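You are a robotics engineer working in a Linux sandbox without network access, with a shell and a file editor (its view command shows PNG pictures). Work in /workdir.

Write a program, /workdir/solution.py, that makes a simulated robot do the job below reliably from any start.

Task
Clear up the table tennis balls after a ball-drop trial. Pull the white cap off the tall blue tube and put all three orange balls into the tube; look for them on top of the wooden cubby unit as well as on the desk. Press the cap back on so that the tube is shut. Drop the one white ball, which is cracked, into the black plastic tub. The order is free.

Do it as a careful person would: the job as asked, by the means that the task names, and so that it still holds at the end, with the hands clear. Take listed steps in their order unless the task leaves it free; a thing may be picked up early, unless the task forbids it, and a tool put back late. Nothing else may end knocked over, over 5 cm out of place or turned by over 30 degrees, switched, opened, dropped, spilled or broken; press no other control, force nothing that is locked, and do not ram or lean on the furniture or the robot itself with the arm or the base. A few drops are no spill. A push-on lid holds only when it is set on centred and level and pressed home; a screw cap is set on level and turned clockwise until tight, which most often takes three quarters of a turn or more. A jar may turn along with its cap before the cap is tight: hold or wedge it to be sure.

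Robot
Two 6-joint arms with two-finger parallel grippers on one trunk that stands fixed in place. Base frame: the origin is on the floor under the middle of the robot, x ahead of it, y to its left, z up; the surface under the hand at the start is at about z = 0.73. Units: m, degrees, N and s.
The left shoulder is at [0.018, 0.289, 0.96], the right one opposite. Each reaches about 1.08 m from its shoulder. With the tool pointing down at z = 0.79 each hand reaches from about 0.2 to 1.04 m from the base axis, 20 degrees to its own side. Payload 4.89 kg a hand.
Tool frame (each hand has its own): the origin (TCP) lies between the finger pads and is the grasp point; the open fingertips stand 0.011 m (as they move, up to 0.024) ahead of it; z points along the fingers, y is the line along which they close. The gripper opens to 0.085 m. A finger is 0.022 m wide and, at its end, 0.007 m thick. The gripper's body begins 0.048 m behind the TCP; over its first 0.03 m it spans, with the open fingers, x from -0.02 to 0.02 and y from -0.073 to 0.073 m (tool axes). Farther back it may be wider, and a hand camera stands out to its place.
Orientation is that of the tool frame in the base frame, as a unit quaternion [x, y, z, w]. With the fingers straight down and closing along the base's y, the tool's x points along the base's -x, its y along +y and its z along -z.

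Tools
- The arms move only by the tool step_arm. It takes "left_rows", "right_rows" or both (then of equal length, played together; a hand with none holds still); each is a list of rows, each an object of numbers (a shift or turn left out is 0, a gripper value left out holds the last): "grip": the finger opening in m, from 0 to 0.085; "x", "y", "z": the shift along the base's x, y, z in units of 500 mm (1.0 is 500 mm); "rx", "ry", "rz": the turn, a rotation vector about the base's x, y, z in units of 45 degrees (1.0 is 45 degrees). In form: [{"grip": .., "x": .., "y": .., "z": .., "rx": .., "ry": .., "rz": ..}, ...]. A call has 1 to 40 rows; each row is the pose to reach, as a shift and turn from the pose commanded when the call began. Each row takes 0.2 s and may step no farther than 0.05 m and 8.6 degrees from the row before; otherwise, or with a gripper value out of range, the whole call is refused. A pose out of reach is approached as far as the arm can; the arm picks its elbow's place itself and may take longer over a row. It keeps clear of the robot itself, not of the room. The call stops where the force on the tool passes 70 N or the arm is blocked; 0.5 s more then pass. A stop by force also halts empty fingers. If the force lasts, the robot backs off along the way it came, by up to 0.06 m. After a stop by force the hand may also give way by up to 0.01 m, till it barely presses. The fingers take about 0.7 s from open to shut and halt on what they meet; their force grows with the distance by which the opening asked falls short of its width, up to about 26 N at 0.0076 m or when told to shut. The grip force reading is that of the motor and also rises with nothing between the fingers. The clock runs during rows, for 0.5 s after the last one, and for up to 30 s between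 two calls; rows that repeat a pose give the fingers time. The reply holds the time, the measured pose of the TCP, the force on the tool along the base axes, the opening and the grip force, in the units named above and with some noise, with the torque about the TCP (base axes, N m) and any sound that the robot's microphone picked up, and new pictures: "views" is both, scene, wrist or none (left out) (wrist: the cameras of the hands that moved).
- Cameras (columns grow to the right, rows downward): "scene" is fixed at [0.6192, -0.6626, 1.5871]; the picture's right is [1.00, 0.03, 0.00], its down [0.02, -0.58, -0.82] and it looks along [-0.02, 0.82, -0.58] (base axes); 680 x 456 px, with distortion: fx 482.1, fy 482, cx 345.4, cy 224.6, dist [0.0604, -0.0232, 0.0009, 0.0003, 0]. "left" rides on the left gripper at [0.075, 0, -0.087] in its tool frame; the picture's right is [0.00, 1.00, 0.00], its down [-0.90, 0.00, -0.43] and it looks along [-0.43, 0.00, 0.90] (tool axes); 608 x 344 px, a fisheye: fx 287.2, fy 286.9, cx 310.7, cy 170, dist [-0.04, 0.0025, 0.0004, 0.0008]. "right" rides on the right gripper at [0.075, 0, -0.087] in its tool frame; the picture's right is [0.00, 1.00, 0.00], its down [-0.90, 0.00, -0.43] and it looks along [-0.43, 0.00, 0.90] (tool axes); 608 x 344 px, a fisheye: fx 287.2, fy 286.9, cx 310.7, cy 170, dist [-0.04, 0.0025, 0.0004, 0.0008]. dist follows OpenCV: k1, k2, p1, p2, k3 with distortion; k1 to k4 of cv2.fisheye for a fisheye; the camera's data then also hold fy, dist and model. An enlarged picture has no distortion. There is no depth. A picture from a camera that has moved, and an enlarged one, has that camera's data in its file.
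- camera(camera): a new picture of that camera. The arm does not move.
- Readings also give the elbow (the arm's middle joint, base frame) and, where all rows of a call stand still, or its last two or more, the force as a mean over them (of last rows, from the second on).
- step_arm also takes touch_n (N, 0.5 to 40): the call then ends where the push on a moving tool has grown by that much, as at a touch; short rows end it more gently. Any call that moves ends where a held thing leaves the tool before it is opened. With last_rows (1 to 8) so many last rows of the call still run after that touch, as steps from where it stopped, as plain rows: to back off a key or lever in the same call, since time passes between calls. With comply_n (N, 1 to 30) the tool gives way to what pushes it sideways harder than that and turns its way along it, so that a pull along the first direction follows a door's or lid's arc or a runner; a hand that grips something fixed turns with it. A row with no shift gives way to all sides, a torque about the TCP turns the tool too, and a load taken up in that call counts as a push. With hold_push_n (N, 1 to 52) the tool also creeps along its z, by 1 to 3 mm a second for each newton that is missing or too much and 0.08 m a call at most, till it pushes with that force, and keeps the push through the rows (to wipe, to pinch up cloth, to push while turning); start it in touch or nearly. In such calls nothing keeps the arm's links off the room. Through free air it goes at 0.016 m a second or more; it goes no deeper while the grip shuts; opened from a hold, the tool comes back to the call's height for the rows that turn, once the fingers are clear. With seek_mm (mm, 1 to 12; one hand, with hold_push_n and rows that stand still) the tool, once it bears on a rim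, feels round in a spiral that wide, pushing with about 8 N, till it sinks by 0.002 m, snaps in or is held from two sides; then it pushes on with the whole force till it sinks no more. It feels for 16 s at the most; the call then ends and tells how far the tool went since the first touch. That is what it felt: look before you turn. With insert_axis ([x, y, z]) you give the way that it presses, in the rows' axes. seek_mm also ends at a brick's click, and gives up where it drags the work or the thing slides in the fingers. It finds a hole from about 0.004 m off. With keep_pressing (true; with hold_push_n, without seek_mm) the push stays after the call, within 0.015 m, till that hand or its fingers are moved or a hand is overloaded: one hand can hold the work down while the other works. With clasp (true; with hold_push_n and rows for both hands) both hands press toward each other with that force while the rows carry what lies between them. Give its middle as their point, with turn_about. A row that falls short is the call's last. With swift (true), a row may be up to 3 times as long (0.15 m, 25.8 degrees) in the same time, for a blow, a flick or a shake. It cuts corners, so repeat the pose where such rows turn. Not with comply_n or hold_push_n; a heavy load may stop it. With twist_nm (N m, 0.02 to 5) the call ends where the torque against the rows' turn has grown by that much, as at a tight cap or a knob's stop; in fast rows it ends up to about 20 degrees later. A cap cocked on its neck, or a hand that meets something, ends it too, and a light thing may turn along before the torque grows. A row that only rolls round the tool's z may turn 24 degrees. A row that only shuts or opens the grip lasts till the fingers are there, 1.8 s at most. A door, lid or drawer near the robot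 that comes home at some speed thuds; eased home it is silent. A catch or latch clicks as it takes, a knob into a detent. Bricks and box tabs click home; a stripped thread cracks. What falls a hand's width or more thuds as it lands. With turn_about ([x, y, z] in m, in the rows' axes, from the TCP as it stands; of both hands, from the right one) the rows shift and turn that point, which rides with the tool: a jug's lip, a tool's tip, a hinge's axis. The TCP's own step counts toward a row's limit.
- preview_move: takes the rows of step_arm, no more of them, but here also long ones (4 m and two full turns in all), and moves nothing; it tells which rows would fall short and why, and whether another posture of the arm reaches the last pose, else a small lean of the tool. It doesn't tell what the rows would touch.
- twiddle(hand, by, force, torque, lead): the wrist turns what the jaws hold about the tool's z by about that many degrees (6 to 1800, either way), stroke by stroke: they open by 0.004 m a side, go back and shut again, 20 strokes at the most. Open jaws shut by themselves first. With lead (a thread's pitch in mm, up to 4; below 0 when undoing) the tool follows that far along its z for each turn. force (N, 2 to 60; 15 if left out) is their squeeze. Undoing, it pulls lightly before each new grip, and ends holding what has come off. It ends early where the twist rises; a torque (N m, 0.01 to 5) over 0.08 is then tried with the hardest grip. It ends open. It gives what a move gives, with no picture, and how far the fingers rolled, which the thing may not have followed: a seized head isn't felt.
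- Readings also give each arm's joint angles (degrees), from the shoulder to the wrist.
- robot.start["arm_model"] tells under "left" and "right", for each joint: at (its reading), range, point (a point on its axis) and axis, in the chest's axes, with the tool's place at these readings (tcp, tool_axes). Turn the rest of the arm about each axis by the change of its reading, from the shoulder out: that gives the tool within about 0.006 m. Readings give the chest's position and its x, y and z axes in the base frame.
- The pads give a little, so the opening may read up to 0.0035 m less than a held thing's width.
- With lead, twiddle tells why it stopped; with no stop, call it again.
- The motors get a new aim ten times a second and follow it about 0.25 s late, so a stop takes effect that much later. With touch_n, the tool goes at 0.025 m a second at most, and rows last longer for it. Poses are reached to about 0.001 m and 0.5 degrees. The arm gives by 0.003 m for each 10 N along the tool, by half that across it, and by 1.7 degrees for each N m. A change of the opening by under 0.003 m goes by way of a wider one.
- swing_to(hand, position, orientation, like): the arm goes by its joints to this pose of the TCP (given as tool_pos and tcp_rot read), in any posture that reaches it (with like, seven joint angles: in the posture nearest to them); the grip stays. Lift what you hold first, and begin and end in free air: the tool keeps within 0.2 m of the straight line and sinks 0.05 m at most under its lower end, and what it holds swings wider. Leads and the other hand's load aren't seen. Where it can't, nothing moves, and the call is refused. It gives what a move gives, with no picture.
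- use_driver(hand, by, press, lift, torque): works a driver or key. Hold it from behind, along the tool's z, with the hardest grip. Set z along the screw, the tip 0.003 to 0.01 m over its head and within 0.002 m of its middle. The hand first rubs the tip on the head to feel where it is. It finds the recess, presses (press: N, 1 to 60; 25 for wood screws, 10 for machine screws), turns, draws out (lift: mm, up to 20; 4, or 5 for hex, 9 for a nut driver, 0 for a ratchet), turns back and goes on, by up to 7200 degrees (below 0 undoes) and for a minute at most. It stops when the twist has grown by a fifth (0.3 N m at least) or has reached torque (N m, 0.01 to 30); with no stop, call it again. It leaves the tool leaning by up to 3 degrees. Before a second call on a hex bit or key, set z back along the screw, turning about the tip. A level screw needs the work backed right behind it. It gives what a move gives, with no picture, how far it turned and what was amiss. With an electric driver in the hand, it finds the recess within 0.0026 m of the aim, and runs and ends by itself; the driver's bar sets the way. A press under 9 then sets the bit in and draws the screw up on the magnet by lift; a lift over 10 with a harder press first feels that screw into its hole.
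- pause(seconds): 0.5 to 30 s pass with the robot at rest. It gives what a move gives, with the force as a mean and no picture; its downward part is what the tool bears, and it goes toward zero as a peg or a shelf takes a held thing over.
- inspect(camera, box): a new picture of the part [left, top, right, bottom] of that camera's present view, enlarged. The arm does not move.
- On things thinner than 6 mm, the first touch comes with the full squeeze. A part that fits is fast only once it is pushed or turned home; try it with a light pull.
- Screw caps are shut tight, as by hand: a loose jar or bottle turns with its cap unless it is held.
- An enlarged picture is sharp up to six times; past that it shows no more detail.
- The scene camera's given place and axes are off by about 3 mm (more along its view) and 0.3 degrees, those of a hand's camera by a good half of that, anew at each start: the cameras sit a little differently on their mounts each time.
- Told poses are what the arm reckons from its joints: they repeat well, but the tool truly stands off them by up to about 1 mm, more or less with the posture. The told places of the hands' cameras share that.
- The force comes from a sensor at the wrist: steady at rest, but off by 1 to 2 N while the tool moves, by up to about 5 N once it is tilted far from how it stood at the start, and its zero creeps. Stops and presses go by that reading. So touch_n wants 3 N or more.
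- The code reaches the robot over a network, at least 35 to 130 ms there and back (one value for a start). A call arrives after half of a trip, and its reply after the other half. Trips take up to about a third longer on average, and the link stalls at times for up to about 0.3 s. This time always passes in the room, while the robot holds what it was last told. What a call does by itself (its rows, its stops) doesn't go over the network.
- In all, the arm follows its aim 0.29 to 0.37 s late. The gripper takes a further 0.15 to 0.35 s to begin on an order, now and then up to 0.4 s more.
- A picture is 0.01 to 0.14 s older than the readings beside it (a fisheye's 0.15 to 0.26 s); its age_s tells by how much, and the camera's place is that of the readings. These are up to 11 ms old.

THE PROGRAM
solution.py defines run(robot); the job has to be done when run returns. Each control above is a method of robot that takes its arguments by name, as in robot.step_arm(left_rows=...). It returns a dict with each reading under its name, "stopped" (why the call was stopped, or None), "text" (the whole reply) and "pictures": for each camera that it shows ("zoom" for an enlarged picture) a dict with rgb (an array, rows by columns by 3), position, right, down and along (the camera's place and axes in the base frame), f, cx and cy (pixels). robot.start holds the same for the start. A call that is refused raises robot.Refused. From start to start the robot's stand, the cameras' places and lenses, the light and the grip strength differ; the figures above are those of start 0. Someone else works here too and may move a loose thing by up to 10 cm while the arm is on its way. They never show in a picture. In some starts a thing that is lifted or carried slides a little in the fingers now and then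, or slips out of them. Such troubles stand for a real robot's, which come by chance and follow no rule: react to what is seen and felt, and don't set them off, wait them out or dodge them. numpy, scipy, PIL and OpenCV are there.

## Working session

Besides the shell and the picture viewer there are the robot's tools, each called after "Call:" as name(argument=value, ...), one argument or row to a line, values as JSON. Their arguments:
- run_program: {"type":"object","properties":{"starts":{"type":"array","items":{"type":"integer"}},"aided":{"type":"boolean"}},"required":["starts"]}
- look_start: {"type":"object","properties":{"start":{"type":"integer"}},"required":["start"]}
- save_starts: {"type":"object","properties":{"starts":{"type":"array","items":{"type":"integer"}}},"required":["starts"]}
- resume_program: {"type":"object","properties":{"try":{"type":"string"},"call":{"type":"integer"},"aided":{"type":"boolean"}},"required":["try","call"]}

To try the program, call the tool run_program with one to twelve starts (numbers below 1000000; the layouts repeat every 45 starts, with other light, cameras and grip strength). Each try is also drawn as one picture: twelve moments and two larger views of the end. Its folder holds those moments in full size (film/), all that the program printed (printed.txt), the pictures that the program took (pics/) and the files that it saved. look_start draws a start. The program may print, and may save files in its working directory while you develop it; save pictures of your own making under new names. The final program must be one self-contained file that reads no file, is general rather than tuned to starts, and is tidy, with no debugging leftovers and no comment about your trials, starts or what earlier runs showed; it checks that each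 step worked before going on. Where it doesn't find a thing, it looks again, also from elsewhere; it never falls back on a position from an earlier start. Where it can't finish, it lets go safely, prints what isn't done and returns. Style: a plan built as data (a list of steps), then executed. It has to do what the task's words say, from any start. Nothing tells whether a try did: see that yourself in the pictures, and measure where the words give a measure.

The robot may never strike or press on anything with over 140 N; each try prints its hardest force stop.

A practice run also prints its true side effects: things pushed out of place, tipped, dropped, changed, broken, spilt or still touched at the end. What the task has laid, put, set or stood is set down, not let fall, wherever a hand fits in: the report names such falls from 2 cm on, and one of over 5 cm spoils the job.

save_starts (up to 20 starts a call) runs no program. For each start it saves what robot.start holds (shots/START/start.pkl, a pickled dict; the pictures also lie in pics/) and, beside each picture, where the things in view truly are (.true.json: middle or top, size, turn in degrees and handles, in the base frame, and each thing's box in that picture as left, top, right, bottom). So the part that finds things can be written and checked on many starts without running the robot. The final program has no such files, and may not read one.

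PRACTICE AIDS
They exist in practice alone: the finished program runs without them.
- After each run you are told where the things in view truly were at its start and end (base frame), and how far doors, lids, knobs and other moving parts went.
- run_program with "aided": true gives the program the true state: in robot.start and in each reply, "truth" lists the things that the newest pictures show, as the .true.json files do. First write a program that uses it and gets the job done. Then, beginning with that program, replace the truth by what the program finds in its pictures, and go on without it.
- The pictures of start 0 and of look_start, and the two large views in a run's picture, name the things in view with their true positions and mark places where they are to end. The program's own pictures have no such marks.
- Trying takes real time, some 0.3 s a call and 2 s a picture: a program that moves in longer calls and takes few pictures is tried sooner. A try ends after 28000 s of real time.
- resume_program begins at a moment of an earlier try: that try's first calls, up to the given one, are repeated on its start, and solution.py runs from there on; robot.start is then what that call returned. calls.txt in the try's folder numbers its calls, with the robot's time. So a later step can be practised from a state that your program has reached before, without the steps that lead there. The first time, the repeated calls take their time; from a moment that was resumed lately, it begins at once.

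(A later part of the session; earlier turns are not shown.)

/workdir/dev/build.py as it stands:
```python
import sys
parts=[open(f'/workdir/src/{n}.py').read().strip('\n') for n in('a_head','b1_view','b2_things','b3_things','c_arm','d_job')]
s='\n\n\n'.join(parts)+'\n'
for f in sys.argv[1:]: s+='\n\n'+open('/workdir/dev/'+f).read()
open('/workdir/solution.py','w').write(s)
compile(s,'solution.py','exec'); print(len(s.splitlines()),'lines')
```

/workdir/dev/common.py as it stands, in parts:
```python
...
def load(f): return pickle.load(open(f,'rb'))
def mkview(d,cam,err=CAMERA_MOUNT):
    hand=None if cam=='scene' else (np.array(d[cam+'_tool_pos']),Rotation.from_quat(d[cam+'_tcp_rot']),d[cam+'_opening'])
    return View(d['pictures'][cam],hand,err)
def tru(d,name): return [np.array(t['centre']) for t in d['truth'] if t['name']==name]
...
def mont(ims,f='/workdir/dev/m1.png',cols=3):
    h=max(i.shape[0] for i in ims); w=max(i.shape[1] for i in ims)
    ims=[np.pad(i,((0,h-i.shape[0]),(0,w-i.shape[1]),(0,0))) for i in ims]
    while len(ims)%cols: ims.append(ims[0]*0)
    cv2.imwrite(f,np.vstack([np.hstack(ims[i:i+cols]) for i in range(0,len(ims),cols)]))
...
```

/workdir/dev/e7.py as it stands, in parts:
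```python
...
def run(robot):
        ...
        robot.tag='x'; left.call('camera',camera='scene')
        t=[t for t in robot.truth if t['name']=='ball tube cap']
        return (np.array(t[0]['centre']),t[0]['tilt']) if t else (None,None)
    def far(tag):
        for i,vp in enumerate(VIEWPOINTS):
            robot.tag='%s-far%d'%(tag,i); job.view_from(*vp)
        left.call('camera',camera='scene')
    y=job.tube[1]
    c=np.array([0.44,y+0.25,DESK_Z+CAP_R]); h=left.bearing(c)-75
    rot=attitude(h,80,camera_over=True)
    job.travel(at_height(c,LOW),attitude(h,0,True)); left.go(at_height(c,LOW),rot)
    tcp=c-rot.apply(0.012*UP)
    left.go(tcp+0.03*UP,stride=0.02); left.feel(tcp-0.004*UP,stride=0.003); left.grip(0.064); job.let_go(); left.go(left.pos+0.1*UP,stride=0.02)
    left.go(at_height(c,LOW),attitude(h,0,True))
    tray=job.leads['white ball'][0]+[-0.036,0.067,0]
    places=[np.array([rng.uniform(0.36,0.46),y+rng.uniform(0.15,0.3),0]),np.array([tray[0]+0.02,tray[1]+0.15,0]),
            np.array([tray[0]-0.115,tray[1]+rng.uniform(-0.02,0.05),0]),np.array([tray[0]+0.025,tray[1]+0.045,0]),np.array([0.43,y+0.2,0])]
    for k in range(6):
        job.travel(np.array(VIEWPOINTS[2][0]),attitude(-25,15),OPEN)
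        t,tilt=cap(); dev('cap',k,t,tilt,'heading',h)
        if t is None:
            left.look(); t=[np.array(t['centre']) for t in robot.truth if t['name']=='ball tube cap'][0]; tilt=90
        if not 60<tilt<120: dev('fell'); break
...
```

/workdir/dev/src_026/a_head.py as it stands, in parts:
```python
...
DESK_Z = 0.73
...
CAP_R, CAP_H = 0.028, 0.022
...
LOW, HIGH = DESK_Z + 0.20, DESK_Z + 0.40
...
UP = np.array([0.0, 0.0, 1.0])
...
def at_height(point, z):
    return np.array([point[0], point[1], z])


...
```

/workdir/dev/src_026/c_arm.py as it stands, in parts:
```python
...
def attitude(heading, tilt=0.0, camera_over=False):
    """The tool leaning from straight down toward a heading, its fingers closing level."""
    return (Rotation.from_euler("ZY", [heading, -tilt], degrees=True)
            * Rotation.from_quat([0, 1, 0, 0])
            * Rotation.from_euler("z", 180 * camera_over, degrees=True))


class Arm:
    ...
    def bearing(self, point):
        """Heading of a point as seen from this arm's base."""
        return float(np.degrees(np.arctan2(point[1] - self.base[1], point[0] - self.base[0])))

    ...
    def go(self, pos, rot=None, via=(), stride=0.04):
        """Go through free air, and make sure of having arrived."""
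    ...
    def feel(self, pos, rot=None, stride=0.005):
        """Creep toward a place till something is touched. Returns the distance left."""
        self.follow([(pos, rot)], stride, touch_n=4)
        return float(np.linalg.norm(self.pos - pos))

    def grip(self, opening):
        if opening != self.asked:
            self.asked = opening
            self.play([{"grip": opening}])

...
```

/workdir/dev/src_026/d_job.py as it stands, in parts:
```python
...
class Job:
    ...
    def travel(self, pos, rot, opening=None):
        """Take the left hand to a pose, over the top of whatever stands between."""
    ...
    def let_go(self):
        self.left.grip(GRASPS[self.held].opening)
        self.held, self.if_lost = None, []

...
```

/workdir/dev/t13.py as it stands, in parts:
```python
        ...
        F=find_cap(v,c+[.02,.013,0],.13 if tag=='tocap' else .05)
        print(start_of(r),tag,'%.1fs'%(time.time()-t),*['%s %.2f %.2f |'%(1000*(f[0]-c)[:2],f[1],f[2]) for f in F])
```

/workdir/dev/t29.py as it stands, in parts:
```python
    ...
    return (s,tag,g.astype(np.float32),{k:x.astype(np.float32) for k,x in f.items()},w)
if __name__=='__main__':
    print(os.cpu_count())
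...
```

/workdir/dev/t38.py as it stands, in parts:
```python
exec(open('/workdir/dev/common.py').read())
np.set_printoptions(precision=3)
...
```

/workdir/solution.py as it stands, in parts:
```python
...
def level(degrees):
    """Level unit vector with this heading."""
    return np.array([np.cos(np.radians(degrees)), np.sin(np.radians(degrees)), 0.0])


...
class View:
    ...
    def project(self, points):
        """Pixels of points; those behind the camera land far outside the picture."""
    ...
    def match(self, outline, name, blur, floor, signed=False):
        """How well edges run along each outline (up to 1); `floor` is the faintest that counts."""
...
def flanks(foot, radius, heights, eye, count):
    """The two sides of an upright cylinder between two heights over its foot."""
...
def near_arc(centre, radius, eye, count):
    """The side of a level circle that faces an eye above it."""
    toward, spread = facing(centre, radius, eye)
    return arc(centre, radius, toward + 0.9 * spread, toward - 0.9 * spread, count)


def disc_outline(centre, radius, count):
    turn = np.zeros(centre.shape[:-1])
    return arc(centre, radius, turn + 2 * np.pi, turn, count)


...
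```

Call:
run_program(
  starts=[0,1,2],
  aided=true,
)

```text
start 0: the program ran to its end; ended at 89 s after 62 calls; force stops 0; side effects: ball tube is still touched; picture: runs/027_start0/film.png
truly, at the start (base frame, m): ball tube middle [0.55, -0.12, 0.797], turned -180.0 degrees; table tennis ball middle [0.992, 0.13, 1.046], turned 44.0 degrees; table tennis ball middle [0.62, 0.085, 0.754], turned -15.0 degrees; table tennis ball middle [0.635, 0.02, 0.754], turned 179.0 degrees; cracked ball middle [0.696, 0.003, 0.751], turned -83.0 degrees; plastic tub middle [0.867, 0.212, 0.956], turned -180.0 degrees
truly, at the end (base frame, m): ball tube middle [0.551, -0.12, 0.798], turned 180.0 degrees; table tennis ball middle [0.992, 0.13, 1.046], turned 44.0 degrees; table tennis ball middle [0.62, 0.085, 0.754], turned -15.0 degrees; table tennis ball middle [0.635, 0.02, 0.754], turned 179.0 degrees; cracked ball middle [0.696, 0.003, 0.751], turned -83.0 degrees; plastic tub middle [0.867, 0.212, 0.956], turned -180.0 degrees; usb stick middle [0.636, -0.125, 0.734], turned -110.0 degrees; ball tray middle [0.66, 0.07, 0.746], turned -180.0 degrees; gamepad plug middle [0.723, -0.361, 0.742], turned 13.0 degrees; ball tube cap middle [0.454, 0.167, 0.741], turned 21.0 degrees; round laptop jack middle [0.842, -0.336, 0.742], turned 13.0 degrees

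start 1: the program ran to its end; ended at 92 s after 62 calls; force stops 0; side effects: ball tube is still touched; picture: runs/027_start1/film.png
truly, at the start (base frame, m): ball tube middle [0.5, -0.07, 0.797], turned -180.0 degrees; table tennis ball middle [0.942, 0.18, 1.046], turned 44.0 degrees; table tennis ball middle [0.57, 0.135, 0.754], turned -15.0 degrees; table tennis ball middle [0.585, 0.07, 0.754], turned 179.0 degrees; cracked ball middle [0.646, 0.053, 0.751], turned -83.0 degrees; plastic tub middle [0.817, 0.262, 0.956], turned -180.0 degrees; ball tube cap middle [0.5, -0.07, 0.868], turned -180.0 degrees
truly, at the end (base frame, m): ball tube middle [0.5, -0.07, 0.798], turned -180.0 degrees; table tennis ball middle [0.942, 0.18, 1.046], turned 44.0 degrees; table tennis ball middle [0.57, 0.135, 0.754], turned -15.0 degrees; table tennis ball middle [0.585, 0.07, 0.754], turned 179.0 degrees; cracked ball middle [0.646, 0.053, 0.751], turned -83.0 degrees; plastic tub middle [0.817, 0.262, 0.956], turned -180.0 degrees; usb stick middle [0.586, -0.075, 0.734], turned -110.0 degrees; ball tray middle [0.61, 0.12, 0.746], turned -180.0 degrees; ball tube cap middle [0.45, 0.213, 0.741], turned 30.0 degrees; gamepad plug middle [0.673, -0.311, 0.742], turned 13.0 degrees; round laptop jack middle [0.792, -0.286, 0.742], turned 13.0 degrees

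start 2: the program ran to its end; ended at 382 s after 231 calls; force stops 0; side effects: ball tube is still touched; picture: runs/027_start2/film.png
truly, at the start (base frame, m): ball tube middle [0.5, -0.12, 0.797], turned -180.0 degrees; table tennis ball middle [0.942, 0.13, 1.046], turned 44.0 degrees; table tennis ball middle [0.57, 0.085, 0.754], turned -15.0 degrees; table tennis ball middle [0.585, 0.02, 0.754], turned 179.0 degrees; cracked ball middle [0.646, 0.003, 0.751], turned -83.0 degrees; plastic tub middle [0.817, 0.212, 0.956], turned -180.0 degrees; ball tube cap middle [0.5, -0.12, 0.868], turned -180.0 degrees
truly, at the end (base frame, m): ball tube middle [0.5, -0.12, 0.798], turned -180.0 degrees; table tennis ball middle [0.942, 0.13, 1.046], turned 44.0 degrees; table tennis ball middle [0.57, 0.086, 0.754], turned -15.0 degrees; table tennis ball middle [0.585, 0.021, 0.754], turned 179.0 degrees; cracked ball middle [0.661, 0.021, 0.752], turned -75.0 degrees; plastic tub middle [0.817, 0.212, 0.956], turned -180.0 degrees; usb stick middle [0.586, -0.125, 0.734], turned -110.0 degrees; ball tube cap middle [0.433, 0.069, 0.741], turned 23.0 degrees; ball tray middle [0.611, 0.073, 0.746], turned -180.0 degrees; gamepad plug middle [0.673, -0.361, 0.742], turned 13.0 degrees; round laptop jack middle [0.792, -0.336, 0.742], turned 13.0 degrees
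```

```bash
cd /workdir && tail -22 runs/027_start0/log.txt | cut -c1-200; grep -n "^cap\|^end\|fell\|STOP\|lay" runs/027_start2/log.txt | cut -c1-220; cat > dev/t41.py <<'E'
exec(open('/workdir/dev/common.py').read())
ims=[]
for f in sorted(glob.glob(sys.argv[1]+'/rep_*')):
    if any(k in f for k in sys.argv[2:]):
        d=load(f); im=list(d['pictures'].values())[0]['rgb'][:,:,::-1].copy(); cv2.putText(im,os.path.basename(f),(3,14),0,0.5,(0,255,255),1); ims.append(im)
mont(ims)
E
python3 dev/t41.py runs/027_start2 near close
```

```text
   #33 truth cap=[0.55, -0.12, 0.902]
   #36  step l t53 p[0.4396, 0.1301, 0.9295] F[0.0, -0.4, 0.5] o0.0560 g25 q6 89  
   #37  step l t57 p[0.4408, 0.1293, 0.9306] F[-2.4, 1.6, 2.6] o0.0560 g26 q6 16  
   #38  step l t59 p[0.4437, 0.1399, 0.7901] F[-2.4, 1.9, 2.3] o0.0560 g26 q6 16  
   #39  step l t62 p[0.444, 0.1403, 0.7675] F[-3.4, 2.0, 2.6] o0.0560 g26 q6 16 STOP stopped in row 10 (left hand): the force on the tool changed by as much as was asked; the commanded pose now l 
   #40  step l t63 p[0.4443, 0.1406, 0.7673] F[-2.5, 1.6, 2.5] o0.0640 g0 q6 16  
   #41  step l t64 p[0.4443, 0.1406, 0.7673] F[-2.7, 1.7, 2.6] o0.0848 g0 q6 16  
   #42  step l t66 p[0.444, 0.1408, 0.8676] F[-2.2, 1.3, 2.5] o0.0848 g0 q6 16  
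   #43  step l t69 p[0.4398, 0.1301, 0.9307] F[-0.3, -0.8, 0.5] o0.0848 g0 q6 89  
   #44  step l t73 p[0.5007, 0.3489, 1.1993] F[0.7, -0.5, 0.6] o0.0848 g0 q6 -38  
   #45 truth cap=[0.454, 0.167, 0.741] tilt 180
cap 0 [0.454 0.167 0.741] 180 heading -112.39696082535625
fell
   #46 flat-far0 step l t75 p[0.55, 0.1004, 1.1499] F[0.0, -0.1, 0.7] o0.0848 g0 q6 20  
   #48 truth tube=[0.55, -0.121, 0.798]
   #49 flat-far1 step l t78 p[0.6792, 0.1203, 1.3003] F[0.6, 0.3, 0.1] o0.0848 g0 q6 16  
   #51 truth tube=[0.55, -0.12, 0.798]
   #52 flat-far2 step l t81 p[0.5003, 0.3499, 1.2] F[0.2, -0.6, 0.7] o0.0848 g0 q6 -38  
   #55 flat-far3 step l t85 p[0.4198, 0.1205, 1.1496] F[0.8, 0.0, 1.1] o0.0848 g0 q6 23  
   #58 flat-far4 step l t88 p[0.619, -0.1006, 1.1998] F[-0.2, 0.3, 0.6] o0.0848 g0 q6 24  
   #60 truth tube=[0.551, -0.12, 0.798]
end (array([0.454, 0.167, 0.741]), 180)
19:   #39  step l t62 p[0.4439, 0.1404, 0.7671] F[-1.2, 2.2, 0.6] o0.0555 g45 q6 16 STOP stopped in row 11 (left hand): the force on the tool changed by as much as was asked; the commanded pose now l 
26:cap 0 [0.434 0.133 0.758] 94 heading -112.35662192852043
41:   #76 w0_-112-held step l t122 p[0.4283, 0.051, 0.7581] F[0.0, -0.1, 1.3] o0.0555 g44 q6 -48 STOP stopped in row 15 (left hand): the force on the tool changed by as much as was asked; the commanded pose now l 
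47:cap 1 [0.427 0.051 0.758] 94 heading -78.71433143582111
57:   #96 w1_-78-held step l t158 p[0.6335, 0.2177, 0.7581] F[-0.1, 0.0, 1.0] o0.0555 g45 q6 -64 STOP stopped in row 16 (left hand): the force on the tool changed by as much as was asked; the commanded pose now l 
63:cap 2 [0.631 0.216 0.758] 94 heading -71.06930410027944
79:   #133 w2_-71-held step l t219 p[0.4986, 0.0587, 0.7582] F[0.0, -0.3, 0.8] o0.0552 g45 q6 -147 STOP stopped in row 15 (left hand): the force on the tool changed by as much as was asked; the commanded pose now l 
85:cap 3 [0.498 0.066 0.758] 94 heading -172.97626155507615
100:   #169 w3_-172-held step l t278 p[0.6389, 0.1133, 0.7618] F[0.6, -0.3, 1.6] o0.0555 g45 q6 5 STOP stopped in row 16 (left hand): the force on the tool changed by as much as was asked; the commanded pose now l 
106:cap 4 [0.641 0.112 0.762] 94 heading -10.946442650065954
116:   #189 w4_-10-held step l t314 p[0.4304, 0.0801, 0.7573] F[0.1, -0.4, 1.6] o0.0555 g44 q6 -32 STOP stopped in row 16 (left hand): the force on the tool changed by as much as was asked; the commanded pose now l 
122:cap 5 [0.433 0.081 0.758] 94 heading -59.33371120158867
131:   #208 lay step l t352 p[0.4295, 0.0594, 0.9698] F[-0.2, 0.0, -0.1] o0.0561 g45 q6 7  
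133:   #211 lay step l t357 p[0.43, 0.0601, 0.7925] F[-0.4, 1.5, 0.0] o0.0561 g44 q6 64  
134:   #212 lay step l t360 p[0.4302, 0.0599, 0.7549] F[-0.4, 1.1, 1.6] o0.0561 g45 q6 64 STOP stopped in row 15 (left hand): the force on the tool changed by as much as was asked; the commanded pose now l 
135:   #213 lay step l t362 p[0.4302, 0.06, 0.7549] F[-0.5, 1.1, 0.5] o0.0853 g0 q6 64  
136:   #214 lay step l t363 p[0.4291, 0.0597, 0.8279] F[-1.1, 1.5, -0.2] o0.0853 g0 q6 64  
145:end (array([0.433, 0.069, 0.741]), 180)
```

View /workdir/dev/m1.png

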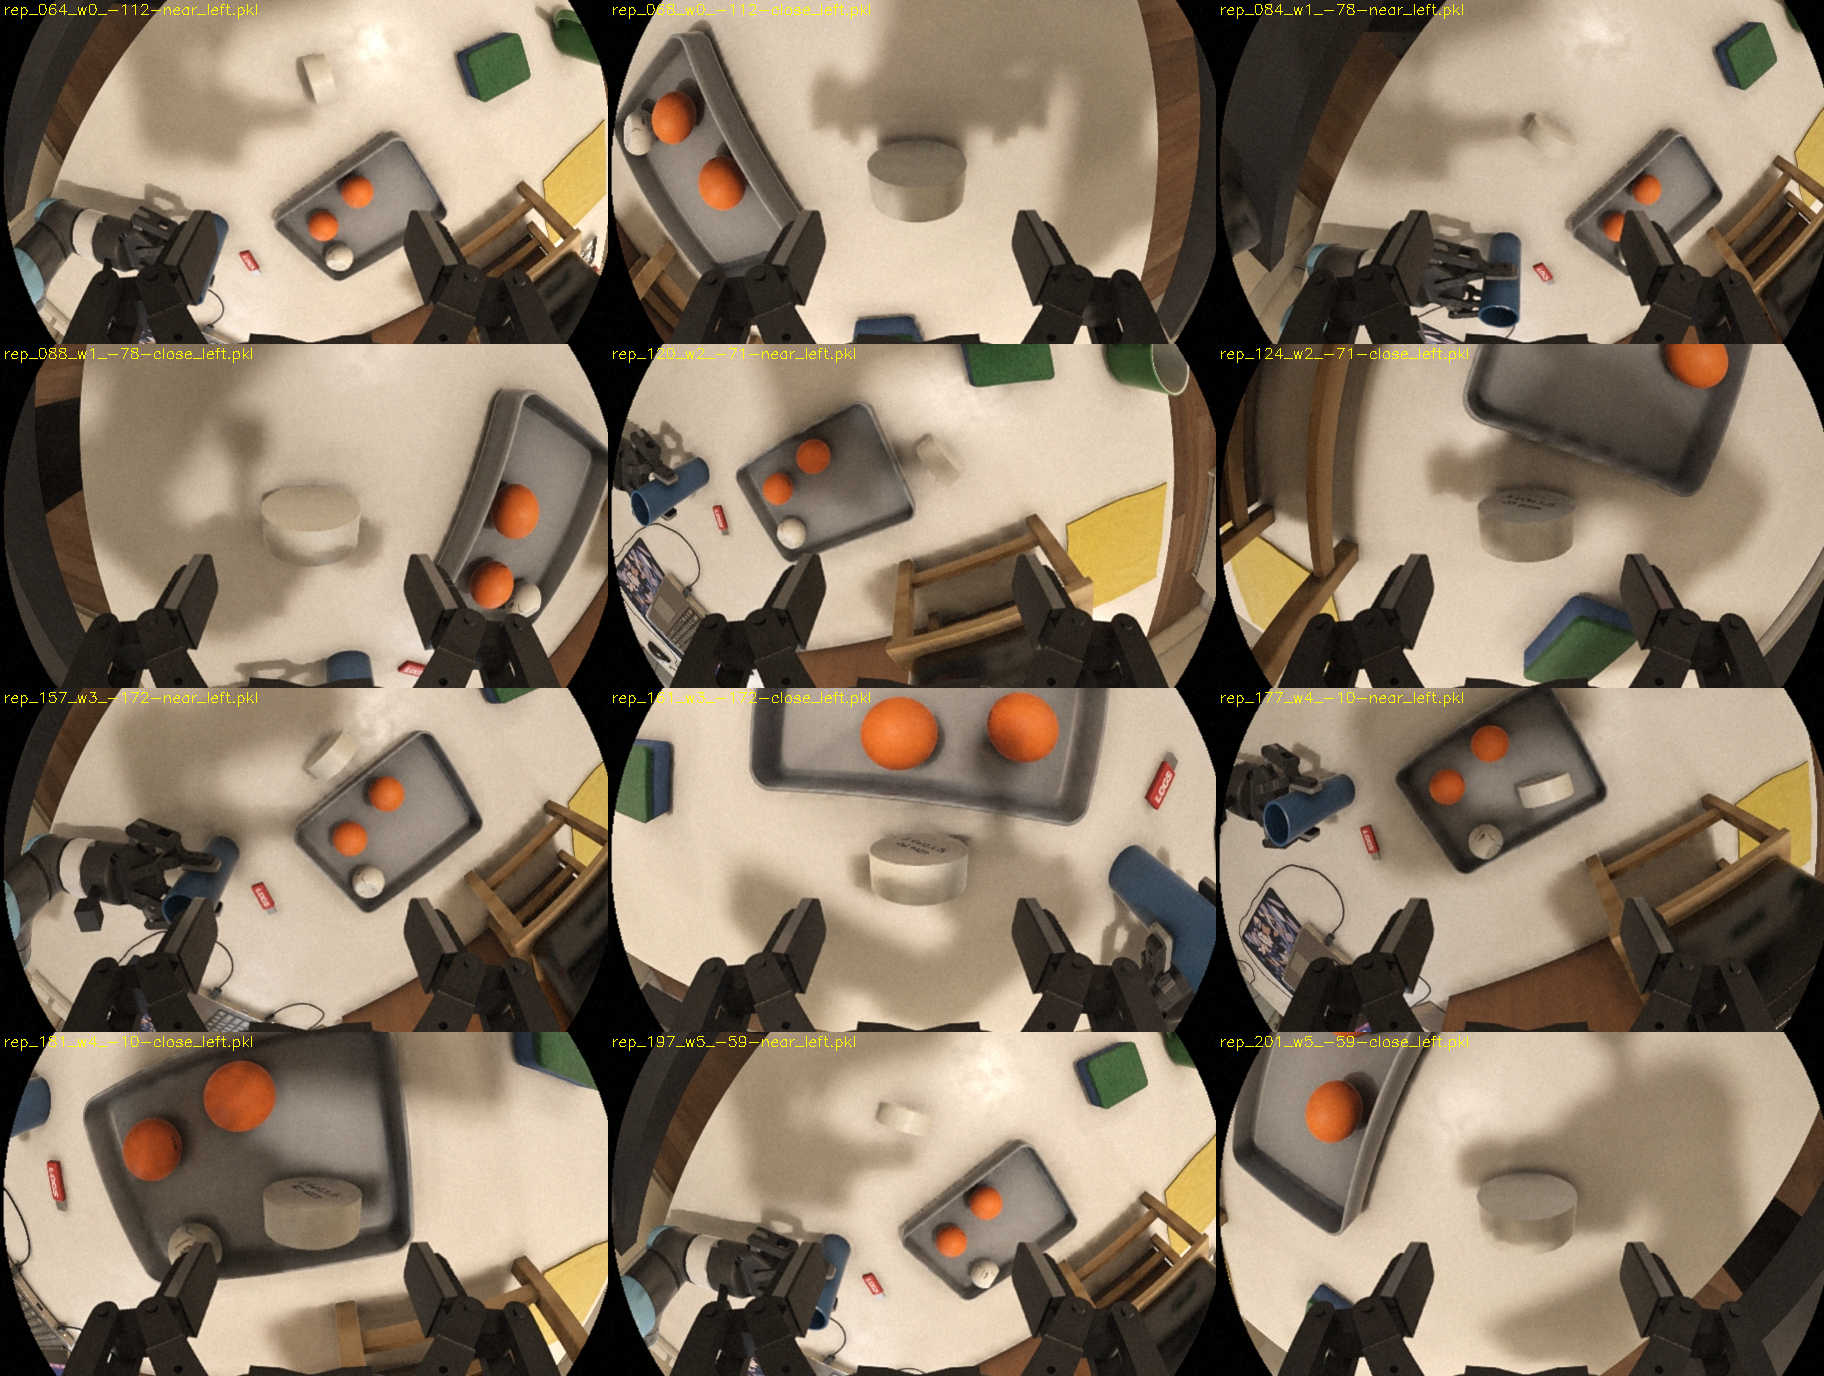

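```bash
cd /workdir && python3 - <<'E'
s=open('dev/e7.py').read()
old=s[s.index("    c=np.array([0.44,y+0.25"):s.index("    tray=job.leads")]
new='''    c=np.array([0.44,y+0.25,DESK_Z+CAP_R]); h=left.bearing(c)-75
    stand_on_side(job,c,h)
'''
s=s.replace(old,new)
open('dev/e7.py','w').write(s)
open('dev/wheel.py','w').write('''
def stand_on_side(job,c,h):
    """dev: the held cap is stood on its side at c"""
    left=job.left; flat=at_height(c,DESK_Z+CAP_H); r0=attitude(h,0,True)
    job.travel(flat+0.035*UP,r0); left.feel(flat-0.006*UP,stride=0.003); job.let_go()
    r1=attitude(h,-22,True); mid=at_height(left.pos,DESK_Z+CAP_H/2)
    left.go(mid-r1.apply(0.014*UP)+0.001*UP,r1,via=[(mid+0.04*UP,r1)],stride=0.01); left.grip(0.04); job.held='cap'
    r2=attitude(h,69,True); tcp=c-r2.apply(0.015*UP)
    left.go(tcp+0.02*UP,r2,via=[(mid+0.1*UP,r1),(mid+0.1*UP,r2)],stride=0.02); left.feel(tcp-0.004*UP,stride=0.002); left.grip(0.06); job.let_go()
    left.go(left.pos+0.1*UP,stride=0.02); left.go(at_height(c,LOW),r0)
''')
E
python3 dev/build.py log.py wheel.py e7.py
```

```text
1533 lines
```

Call:
run_program(
  starts=[0,1,3,7,6651,55550,101055,247],
  aided=true,
)

```text
start 0: the program ran to its end; ended at 382 s after 235 calls; force stops 0; side effects: ball tube is still touched; picture: runs/028_start0/film.png
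truly, at the start (base frame, m): ball tube middle [0.55, -0.12, 0.797], turned -180.0 degrees; table tennis ball middle [0.992, 0.13, 1.046], turned 44.0 degrees; table tennis ball middle [0.62, 0.085, 0.754], turned -15.0 degrees; table tennis ball middle [0.635, 0.02, 0.754], turned 179.0 degrees; cracked ball middle [0.696, 0.003, 0.751], turned -83.0 degrees; plastic tub middle [0.867, 0.212, 0.956], turned -180.0 degrees
truly, at the end (base frame, m): ball tube middle [0.55, -0.12, 0.798], turned -180.0 degrees; table tennis ball middle [0.992, 0.13, 1.046], turned 44.0 degrees; table tennis ball middle [0.62, 0.085, 0.754], turned -15.0 degrees; table tennis ball middle [0.635, 0.02, 0.754], turned 179.0 degrees; cracked ball middle [0.702, 0.01, 0.751], turned -86.0 degrees; plastic tub middle [0.867, 0.212, 0.956], turned -180.0 degrees; usb stick middle [0.636, -0.125, 0.734], turned -110.0 degrees; ball tube cap middle [0.429, 0.059, 0.741], turned 96.0 degrees; ball tray middle [0.66, 0.072, 0.746], turned -180.0 degrees; gamepad plug middle [0.723, -0.361, 0.742], turned 13.0 degrees; round laptop jack middle [0.842, -0.336, 0.742], turned 13.0 degrees

start 1: the program ran to its end; ended at 404 s after 236 calls; force stops 0; side effects: ball tube is still touched; picture: runs/028_start1/film.png
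truly, at the start (base frame, m): ball tube middle [0.5, -0.07, 0.797], turned -180.0 degrees; table tennis ball middle [0.942, 0.18, 1.046], turned 44.0 degrees; table tennis ball middle [0.57, 0.135, 0.754], turned -15.0 degrees; table tennis ball middle [0.585, 0.07, 0.754], turned 179.0 degrees; cracked ball middle [0.646, 0.053, 0.751], turned -83.0 degrees; plastic tub middle [0.817, 0.262, 0.956], turned -180.0 degrees; ball tube cap middle [0.5, -0.07, 0.868], turned -180.0 degrees
truly, at the end (base frame, m): ball tube middle [0.5, -0.07, 0.798], turned 179.0 degrees; table tennis ball middle [0.942, 0.18, 1.046], turned 44.0 degrees; table tennis ball middle [0.57, 0.135, 0.754], turned -15.0 degrees; table tennis ball middle [0.585, 0.07, 0.754], turned 179.0 degrees; cracked ball middle [0.646, 0.054, 0.751], turned -83.0 degrees; plastic tub middle [0.817, 0.262, 0.956], turned -180.0 degrees; usb stick middle [0.586, -0.075, 0.734], turned -110.0 degrees; ball tube cap middle [0.433, 0.115, 0.741], turned 117.0 degrees; ball tray middle [0.61, 0.12, 0.746], turned -180.0 degrees; gamepad plug middle [0.673, -0.311, 0.742], turned 13.0 degrees; round laptop jack middle [0.792, -0.286, 0.742], turned 13.0 degrees

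start 3: the program ran to its end; ended at 398 s after 235 calls; force stops 0; side effects: ball tube is still touched; picture: runs/028_start3/film.png
truly, at the start (base frame, m): ball tube middle [0.55, -0.12, 0.797], turned -180.0 degrees; table tennis ball middle [0.992, 0.13, 1.046], turned 44.0 degrees; table tennis ball middle [0.62, 0.085, 0.754], turned -15.0 degrees; table tennis ball middle [0.635, 0.02, 0.754], turned 179.0 degrees; cracked ball middle [0.696, 0.003, 0.751], turned -83.0 degrees; plastic tub middle [0.867, 0.212, 0.956], turned -180.0 degrees
truly, at the end (base frame, m): ball tube middle [0.55, -0.121, 0.798], turned -180.0 degrees; table tennis ball middle [0.992, 0.13, 1.046], turned 44.0 degrees; table tennis ball middle [0.624, 0.079, 0.754], turned -14.0 degrees; table tennis ball middle [0.639, 0.014, 0.754], turned -180.0 degrees; cracked ball middle [0.709, 0.001, 0.75], turned -84.0 degrees; plastic tub middle [0.867, 0.212, 0.956], turned -180.0 degrees; usb stick middle [0.636, -0.125, 0.734], turned -110.0 degrees; ball tube cap middle [0.445, 0.068, 0.741], turned 172.0 degrees; ball tray middle [0.666, 0.06, 0.746], turned -180.0 degrees; gamepad plug middle [0.723, -0.361, 0.742], turned 13.0 degrees; round laptop jack middle [0.842, -0.336, 0.742], turned 13.0 degrees

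start 7: the program crashed; ended at 370 s after 214 calls; force stops 0; side effects: ball tube is still touched; picture: runs/028_start7/film.png
truly, at the start (base frame, m): ball tube middle [0.5, -0.07, 0.797], turned 180.0 degrees; table tennis ball middle [0.942, 0.18, 1.046], turned 44.0 degrees; table tennis ball middle [0.57, 0.135, 0.754], turned -15.0 degrees; table tennis ball middle [0.585, 0.07, 0.754], turned 179.0 degrees; cracked ball middle [0.646, 0.053, 0.751], turned -83.0 degrees; plastic tub middle [0.817, 0.262, 0.956], turned 180.0 degrees; ball tube cap middle [0.5, -0.07, 0.868], turned 180.0 degrees
truly, at the end (base frame, m): ball tube middle [0.5, -0.07, 0.798], turned 180.0 degrees; table tennis ball middle [0.942, 0.18, 1.046], turned 44.0 degrees; table tennis ball middle [0.568, 0.127, 0.754], turned -15.0 degrees; table tennis ball middle [0.583, 0.062, 0.754], turned 179.0 degrees; cracked ball middle [0.649, 0.049, 0.75], turned -84.0 degrees; plastic tub middle [0.817, 0.262, 0.956], turned 180.0 degrees; usb stick middle [0.586, -0.075, 0.734], turned -110.0 degrees; ball tube cap middle [0.44, 0.048, 0.741], turned 101.0 degrees; ball tray middle [0.606, 0.109, 0.746], turned -180.0 degrees; gamepad plug middle [0.673, -0.311, 0.742], turned 13.0 degrees; sponge middle [0.545, 0.38, 0.746]; round laptop jack middle [0.792, -0.286, 0.742], turned 13.0 degrees; wooden riser middle [0.817, 0.262, 0.809], turned 180.0 degrees
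Traceback (most recent call last):
  File "solution.py", line 1532, in run
    left.go(c+0.035*UP,rot,via=[(at_height(c,LOW),rot)]); left.feel(c-0.009*UP,stride=0.003); job.let_go(); left.go(c+0.07*UP)
    ~~~~~~~^^^^^^^^^^^^^^^^^^^^^^^^^^^^^^^^^^^^^^^^^^^^^
  File "solution.py", line 840, in go
    raise Trouble(f"the {self.hand} hand {stopped}")
<run_path>.Trouble: the left hand stopped in row 14 (left hand): the held thing left the tool; the commanded pose is now the measured one

start 6651: the program ran to its end; ended at 410 s after 235 calls; force stops 0; side effects: ball tube is still touched; picture: runs/028_start6651/film.png
truly, at the start (base frame, m): ball tube middle [0.5, -0.12, 0.797], turned 180.0 degrees; table tennis ball middle [0.942, 0.13, 1.046], turned 44.0 degrees; table tennis ball middle [0.57, 0.085, 0.754], turned -15.0 degrees; table tennis ball middle [0.585, 0.02, 0.754], turned 179.0 degrees; cracked ball middle [0.646, 0.003, 0.751], turned -83.0 degrees; plastic tub middle [0.817, 0.212, 0.956], turned 180.0 degrees
truly, at the end (base frame, m): ball tube middle [0.5, -0.12, 0.798], turned -180.0 degrees; table tennis ball middle [0.942, 0.13, 1.046], turned 44.0 degrees; table tennis ball middle [0.57, 0.086, 0.754], turned -15.0 degrees; table tennis ball middle [0.585, 0.021, 0.754], turned 179.0 degrees; cracked ball middle [0.655, 0.023, 0.751], turned -86.0 degrees; plastic tub middle [0.817, 0.212, 0.956], turned 180.0 degrees; usb stick middle [0.586, -0.125, 0.734], turned -110.0 degrees; ball tube cap middle [0.438, 0.07, 0.741], turned 66.0 degrees; ball tray middle [0.61, 0.073, 0.746], turned -180.0 degrees; gamepad plug middle [0.673, -0.361, 0.742], turned 13.0 degrees; round laptop jack middle [0.792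, -0.336, 0.742], turned 13.0 degrees

start 55550: the program ran to its end; ended at 397 s after 234 calls; force stops 0; side effects: ball tube is still touched; picture: runs/028_start55550/film.png
truly, at the start (base frame, m): ball tube middle [0.5, -0.12, 0.797], turned 180.0 degrees; table tennis ball middle [0.942, 0.13, 1.046], turned 44.0 degrees; table tennis ball middle [0.57, 0.085, 0.754], turned -15.0 degrees; table tennis ball middle [0.585, 0.02, 0.754], turned 179.0 degrees; cracked ball middle [0.646, 0.003, 0.751], turned -83.0 degrees; plastic tub middle [0.817, 0.212, 0.956], turned 180.0 degrees; ball tube cap middle [0.5, -0.12, 0.868], turned 180.0 degrees
truly, at the end (base frame, m): ball tube middle [0.5, -0.12, 0.798], turned -179.0 degrees; table tennis ball middle [0.942, 0.13, 1.046], turned 44.0 degrees; table tennis ball middle [0.57, 0.086, 0.754], turned -15.0 degrees; table tennis ball middle [0.585, 0.021, 0.754], turned 179.0 degrees; cracked ball middle [0.641, 0.004, 0.751], turned -74.0 degrees; plastic tub middle [0.817, 0.212, 0.956], turned 180.0 degrees; usb stick middle [0.586, -0.125, 0.734], turned -110.0 degrees; ball tube cap middle [0.432, 0.072, 0.741], turned 36.0 degrees; ball tray middle [0.611, 0.072, 0.746], turned -180.0 degrees; gamepad plug middle [0.673, -0.361, 0.742], turned 13.0 degrees; round laptop jack middle [0.792, -0.336, 0.742], turned 13.0 degrees
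truly, parts that move: glue gun trigger slides from 0 (shut) to 7 (open) mm: -0 at the start, -0 to -0 on the way, -0 at the end

start 101055: the program ran to its end; ended at 400 s after 234 calls; force stops 0; side effects: ball tube is still touched; picture: runs/028_start101055/film.png
truly, at the start (base frame, m): ball tube middle [0.5, -0.12, 0.797], turned -180.0 degrees; table tennis ball middle [0.942, 0.13, 1.046], turned 44.0 degrees; table tennis ball middle [0.57, 0.085, 0.754], turned -15.0 degrees; table tennis ball middle [0.585, 0.02, 0.754], turned 179.0 degrees; cracked ball middle [0.646, 0.003, 0.751], turned -83.0 degrees; plastic tub middle [0.817, 0.212, 0.956], turned -180.0 degrees
truly, at the end (base frame, m): ball tube middle [0.5, -0.12, 0.798], turned 180.0 degrees; table tennis ball middle [0.942, 0.13, 1.046], turned 44.0 degrees; table tennis ball middle [0.569, 0.078, 0.754], turned -14.0 degrees; table tennis ball middle [0.584, 0.013, 0.754], turned 179.0 degrees; cracked ball middle [0.642, -0.017, 0.751], turned -57.0 degrees; plastic tub middle [0.817, 0.212, 0.956], turned -180.0 degrees; usb stick middle [0.586, -0.125, 0.734], turned -110.0 degrees; ball tube cap middle [0.429, 0.068, 0.741], turned 4.0 degrees; ball tray middle [0.609, 0.058, 0.746], turned -180.0 degrees; gamepad plug middle [0.673, -0.361, 0.742], turned 13.0 degrees; round laptop jack middle [0.792, -0.336, 0.742], turned 13.0 degrees

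start 247: the program ran to its end; ended at 384 s after 235 calls; force stops 0; side effects: ball tube is still touched; picture: runs/028_start247/film.png
truly, at the start (base frame, m): ball tube middle [0.5, -0.07, 0.797], turned 180.0 degrees; table tennis ball middle [0.942, 0.18, 1.046], turned 44.0 degrees; table tennis ball middle [0.57, 0.135, 0.754], turned -15.0 degrees; table tennis ball middle [0.585, 0.07, 0.754], turned 179.0 degrees; cracked ball middle [0.646, 0.053, 0.751], turned -83.0 degrees; plastic tub middle [0.817, 0.262, 0.956], turned 180.0 degrees; ball tube cap middle [0.5, -0.07, 0.868], turned 180.0 degrees
truly, at the end (base frame, m): ball tube middle [0.5, -0.071, 0.798], turned 180.0 degrees; table tennis ball middle [0.942, 0.18, 1.046], turned 44.0 degrees; table tennis ball middle [0.57, 0.135, 0.754], turned -15.0 degrees; table tennis ball middle [0.585, 0.07, 0.754], turned 179.0 degrees; cracked ball middle [0.646, 0.053, 0.751], turned -83.0 degrees; plastic tub middle [0.817, 0.262, 0.956], turned 180.0 degrees; usb stick middle [0.586, -0.075, 0.734], turned -110.0 degrees; ball tube cap middle [0.434, 0.123, 0.741], turned 117.0 degrees; ball tray middle [0.61, 0.12, 0.746], turned -180.0 degrees; gamepad plug middle [0.673, -0.311, 0.742], turned 13.0 degrees; round laptop jack middle [0.792, -0.286, 0.742], turned 13.0 degrees
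```

```bash
cd /workdir && cp dev/solution_026.py solution.py; for r in runs/028_*; do echo $r; grep "^cap\|^end\|fell" $r/log.txt | cut -c1-80 | tr '\n' ';'; echo; done; tail -8 runs/028_start7/log.txt | cut -c1-230
cat > dev/t42.py <<'E'
exec(open('/workdir/dev/common.py').read())
np.set_printoptions(precision=3)
import re
def side_outline(middle, turn, eye):
    axis = level(np.degrees(turn))
    frame = np.array([UP, np.cross(axis, UP), axis])
    middle, eye = middle @ frame.T, frame @ eye
    half = np.sign(eye[2] - middle[..., 2:]) * CAP_H / 2 * UP
    return np.concatenate([disc_outline(middle + half, CAP_R, 24), near_arc(middle - half, CAP_R, eye, 12),
                           flanks(middle, CAP_R, (-0.009, 0.009), eye, 5)], -3) @ frame
def cases(kind):
    out=[]
    for run in sorted(glob.glob('/workdir/runs/028_*'))+['/workdir/runs/027_start2']:
        caps=re.findall(r'^cap (\d) \[(.*?)\] (\d+) heading (\S+)',open(run+'/log.txt').read(),re.M)
        for k,c,tilt,h in caps:
            if not 60<int(tilt)<120: continue
            fs=sorted(glob.glob(run+f'/rep_*_w{k}_*-{kind}*.pkl'))
            if fs: out.append((run.split('start')[-1]+'/'+k,fs,np.array(c.split(),float),np.radians(float(h))))
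    return out
def view_of(f): return mkview(load(f),'scene' if 'scene' in f else 'left')
if __name__=='__main__':
    ims=[]
    for name,fs,c,h in cases('near'):
        v=view_of(fs[0]); p=v.project(c).round().astype(int); im=np.pad(v.rgb[:,:,::-1].astype(np.uint8),((60,60),(60,60),(0,0)))[p[1]+10:p[1]+110,p[0]+10:p[0]+110]
        im=cv2.resize(im,None,fx=2,fy=2,interpolation=cv2.INTER_CUBIC); o=side_outline(c,h,v.origin)
        cv2.putText(im,'%s %.2f %.2f'%(name,v.match(o,'light',0.8,0.006),v.match(o,'fine',0.7,0.002)),(3,14),0,0.45,(255,0,0),1); ims.append(im)
    mont(ims,cols=9)
E
python3 dev/t42.py
```

```text
runs/028_start0
cap 0 [0.44  0.132 0.758] 95 heading -112.3588762363818;cap 1 [0.398 0.12  0.758] 94 heading 58.13178540961192;cap 2 [0.681 0.219 0.758] 94 heading -68.9507412230887;cap 3 [0.546 0.068 0.758] 94 heading -172.77929107778849;cap 4 [0.685 0.113 0.762] 94 heading 3.2893068303155957;cap 5 [0.431 0.08  0.758] 94 heading -175.80895854388606;end (array([0.429, 0.059, 0.741]), 0);
runs/028_start1
cap 0 [0.442 0.182 0.758] 95 heading -107.27961409074484;cap 1 [0.402 0.226 0.758] 94 heading 136.59761056134641;cap 2 [0.635 0.271 0.758] 94 heading 109.22687140194188;cap 3 [0.498 0.156 0.758] 94 heading -160.17564078974792;cap 4 [0.638 0.164 0.762] 94 heading 28.131916678830443;cap 5 [0.437 0.132 0.758] 94 heading -84.8617413717897;end (array([0.433, 0.115, 0.741]), 0);
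runs/028_start101055
cap 0 [0.44  0.132 0.758] 95 heading -112.35160510966901;cap 1 [0.409 0.037 0.758] 94 heading 171.85443103252868;cap 2 [0.63  0.219 0.758] 94 heading 88.41564476452703;cap 3 [0.5   0.084 0.758] 94 heading -165.78380823216935;cap 4 [0.638 0.116 0.762] 94 heading -11.087108908819555;cap 5 [0.431 0.081 0.758] 94 heading -142.15226894657175;end (array([0.429, 0.068, 0.741]), 180);
runs/028_start247
cap 0 [0.441 0.18  0.758] 95 heading -107.27564431457763;cap 1 [0.37  0.213 0.758] 95 heading -99.47864444621318;cap 2 [0.633 0.267 0.758] 94 heading 98.01613926101737;cap 3 [0.5   0.157 0.758] 94 heading -22.536046025166343;cap 4 [0.632 0.157 0.762] 94 heading -25.84808094093748;cap 5 [0.429 0.129 0.758] 94 heading -16.85071759971089;end (array([0.434, 0.123, 0.741]), 0);
runs/028_start3
cap 0 [0.445 0.131 0.758] 94 heading -112.32075295631748;cap 1 [0.427 0.079 0.758] 94 heading 167.04060142370702;cap 2 [0.675 0.216 0.758] 94 heading 121.74612810885594;cap 3 [0.545 0.103 0.758] 94 heading 175.05335533833954;cap 4 [0.684 0.121 0.762] 94 heading 24.171818476183333;cap 5 [0.431 0.079 0.758] 94 heading -77.61237673981584;end (array([0.445, 0.068, 0.741]), 0);
runs/028_start55550
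cap 0 [0.44  0.134 0.758] 95 heading -112.30394827798342;cap 1 [0.386 0.072 0.758] 94 heading 90.75924994906097;cap 2 [0.633 0.218 0.758] 94 heading -121.45284286011;cap 3 [0.499 0.106 0.758] 94 heading -23.03112825372736;cap 4 [0.637 0.113 0.762] 94 heading -10.464189685170616;cap 5 [0.424 0.07  0.758] 94 heading 58.816784638376134;end (array([0.432, 0.072, 0.741]), 180);
runs/028_start6651
cap 0 [0.442 0.132 0.758] 95 heading -112.36614978128821;cap 1 [0.429 0.168 0.758] 94 heading -55.312367468934724;cap 2 [0.631 0.217 0.758] 94 heading -60.527105610953384;cap 3 [0.493 0.055 0.758] 94 heading -4.46466848016081;cap 4 [0.634 0.113 0.762] 94 heading 3.8629260564870407;cap 5 [0.428 0.085 0.758] 94 heading 45.636480883751744;end (array([0.438, 0.07 , 0.741]), 180);
runs/028_start7
cap 0 [0.442 0.182 0.758] 94 heading -107.24727866537123;cap 1 [0.381 0.093 0.758] 94 heading -22.66335560813536;cap 2 [0.63  0.27  0.758] 94 heading 53.74278067415011;cap 3 [0.497 0.126 0.758] 94 heading 19.47003218702099;cap 4 [0.638 0.167 0.762] 94 heading -19.253117520195907;cap 5 [0.431 0.134 0.758] 94 heading -136.81957342817282;
   #205 w5_-136-close step l t353 p[0.431, 0.1341, 0.7976] F[0.2, -0.5, 0.2] o0.0852 g0 q6 -116  
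   #206 w5_-136-close step l t356 p[0.431, 0.1339, 0.7592] F[0.4, -0.2, 0.3] o0.0852 g0 q6 -116  
   #207 w5_-136-close step l t358 p[0.431, 0.1339, 0.7593] F[0.4, -0.5, -0.1] o0.0556 g36 q6 -116  
   #208 w5_-136-close step l t359 p[0.431, 0.1339, 0.809] F[0.3, -0.4, -0.6] o0.0556 g35 q6 -116  
   #210 truth cap=[0.431, 0.134, 0.808] tilt 93
   #211 lay step l t365 p[0.4299, 0.1099, 0.9706] F[0.0, 0.0, -0.6] o0.0556 g35 q6 4  
   #213 truth cap=[0.431, 0.11, 0.969] tilt 92
   #214 lay step l t370 p[0.4296, 0.1102, 0.9341] F[3.2, -0.8, -0.1] o0.0400 g0 q6 54 STOP stopped in row 14 (left hand): the held thing left the tool; the commanded pose is now the measured one heard: thud
```

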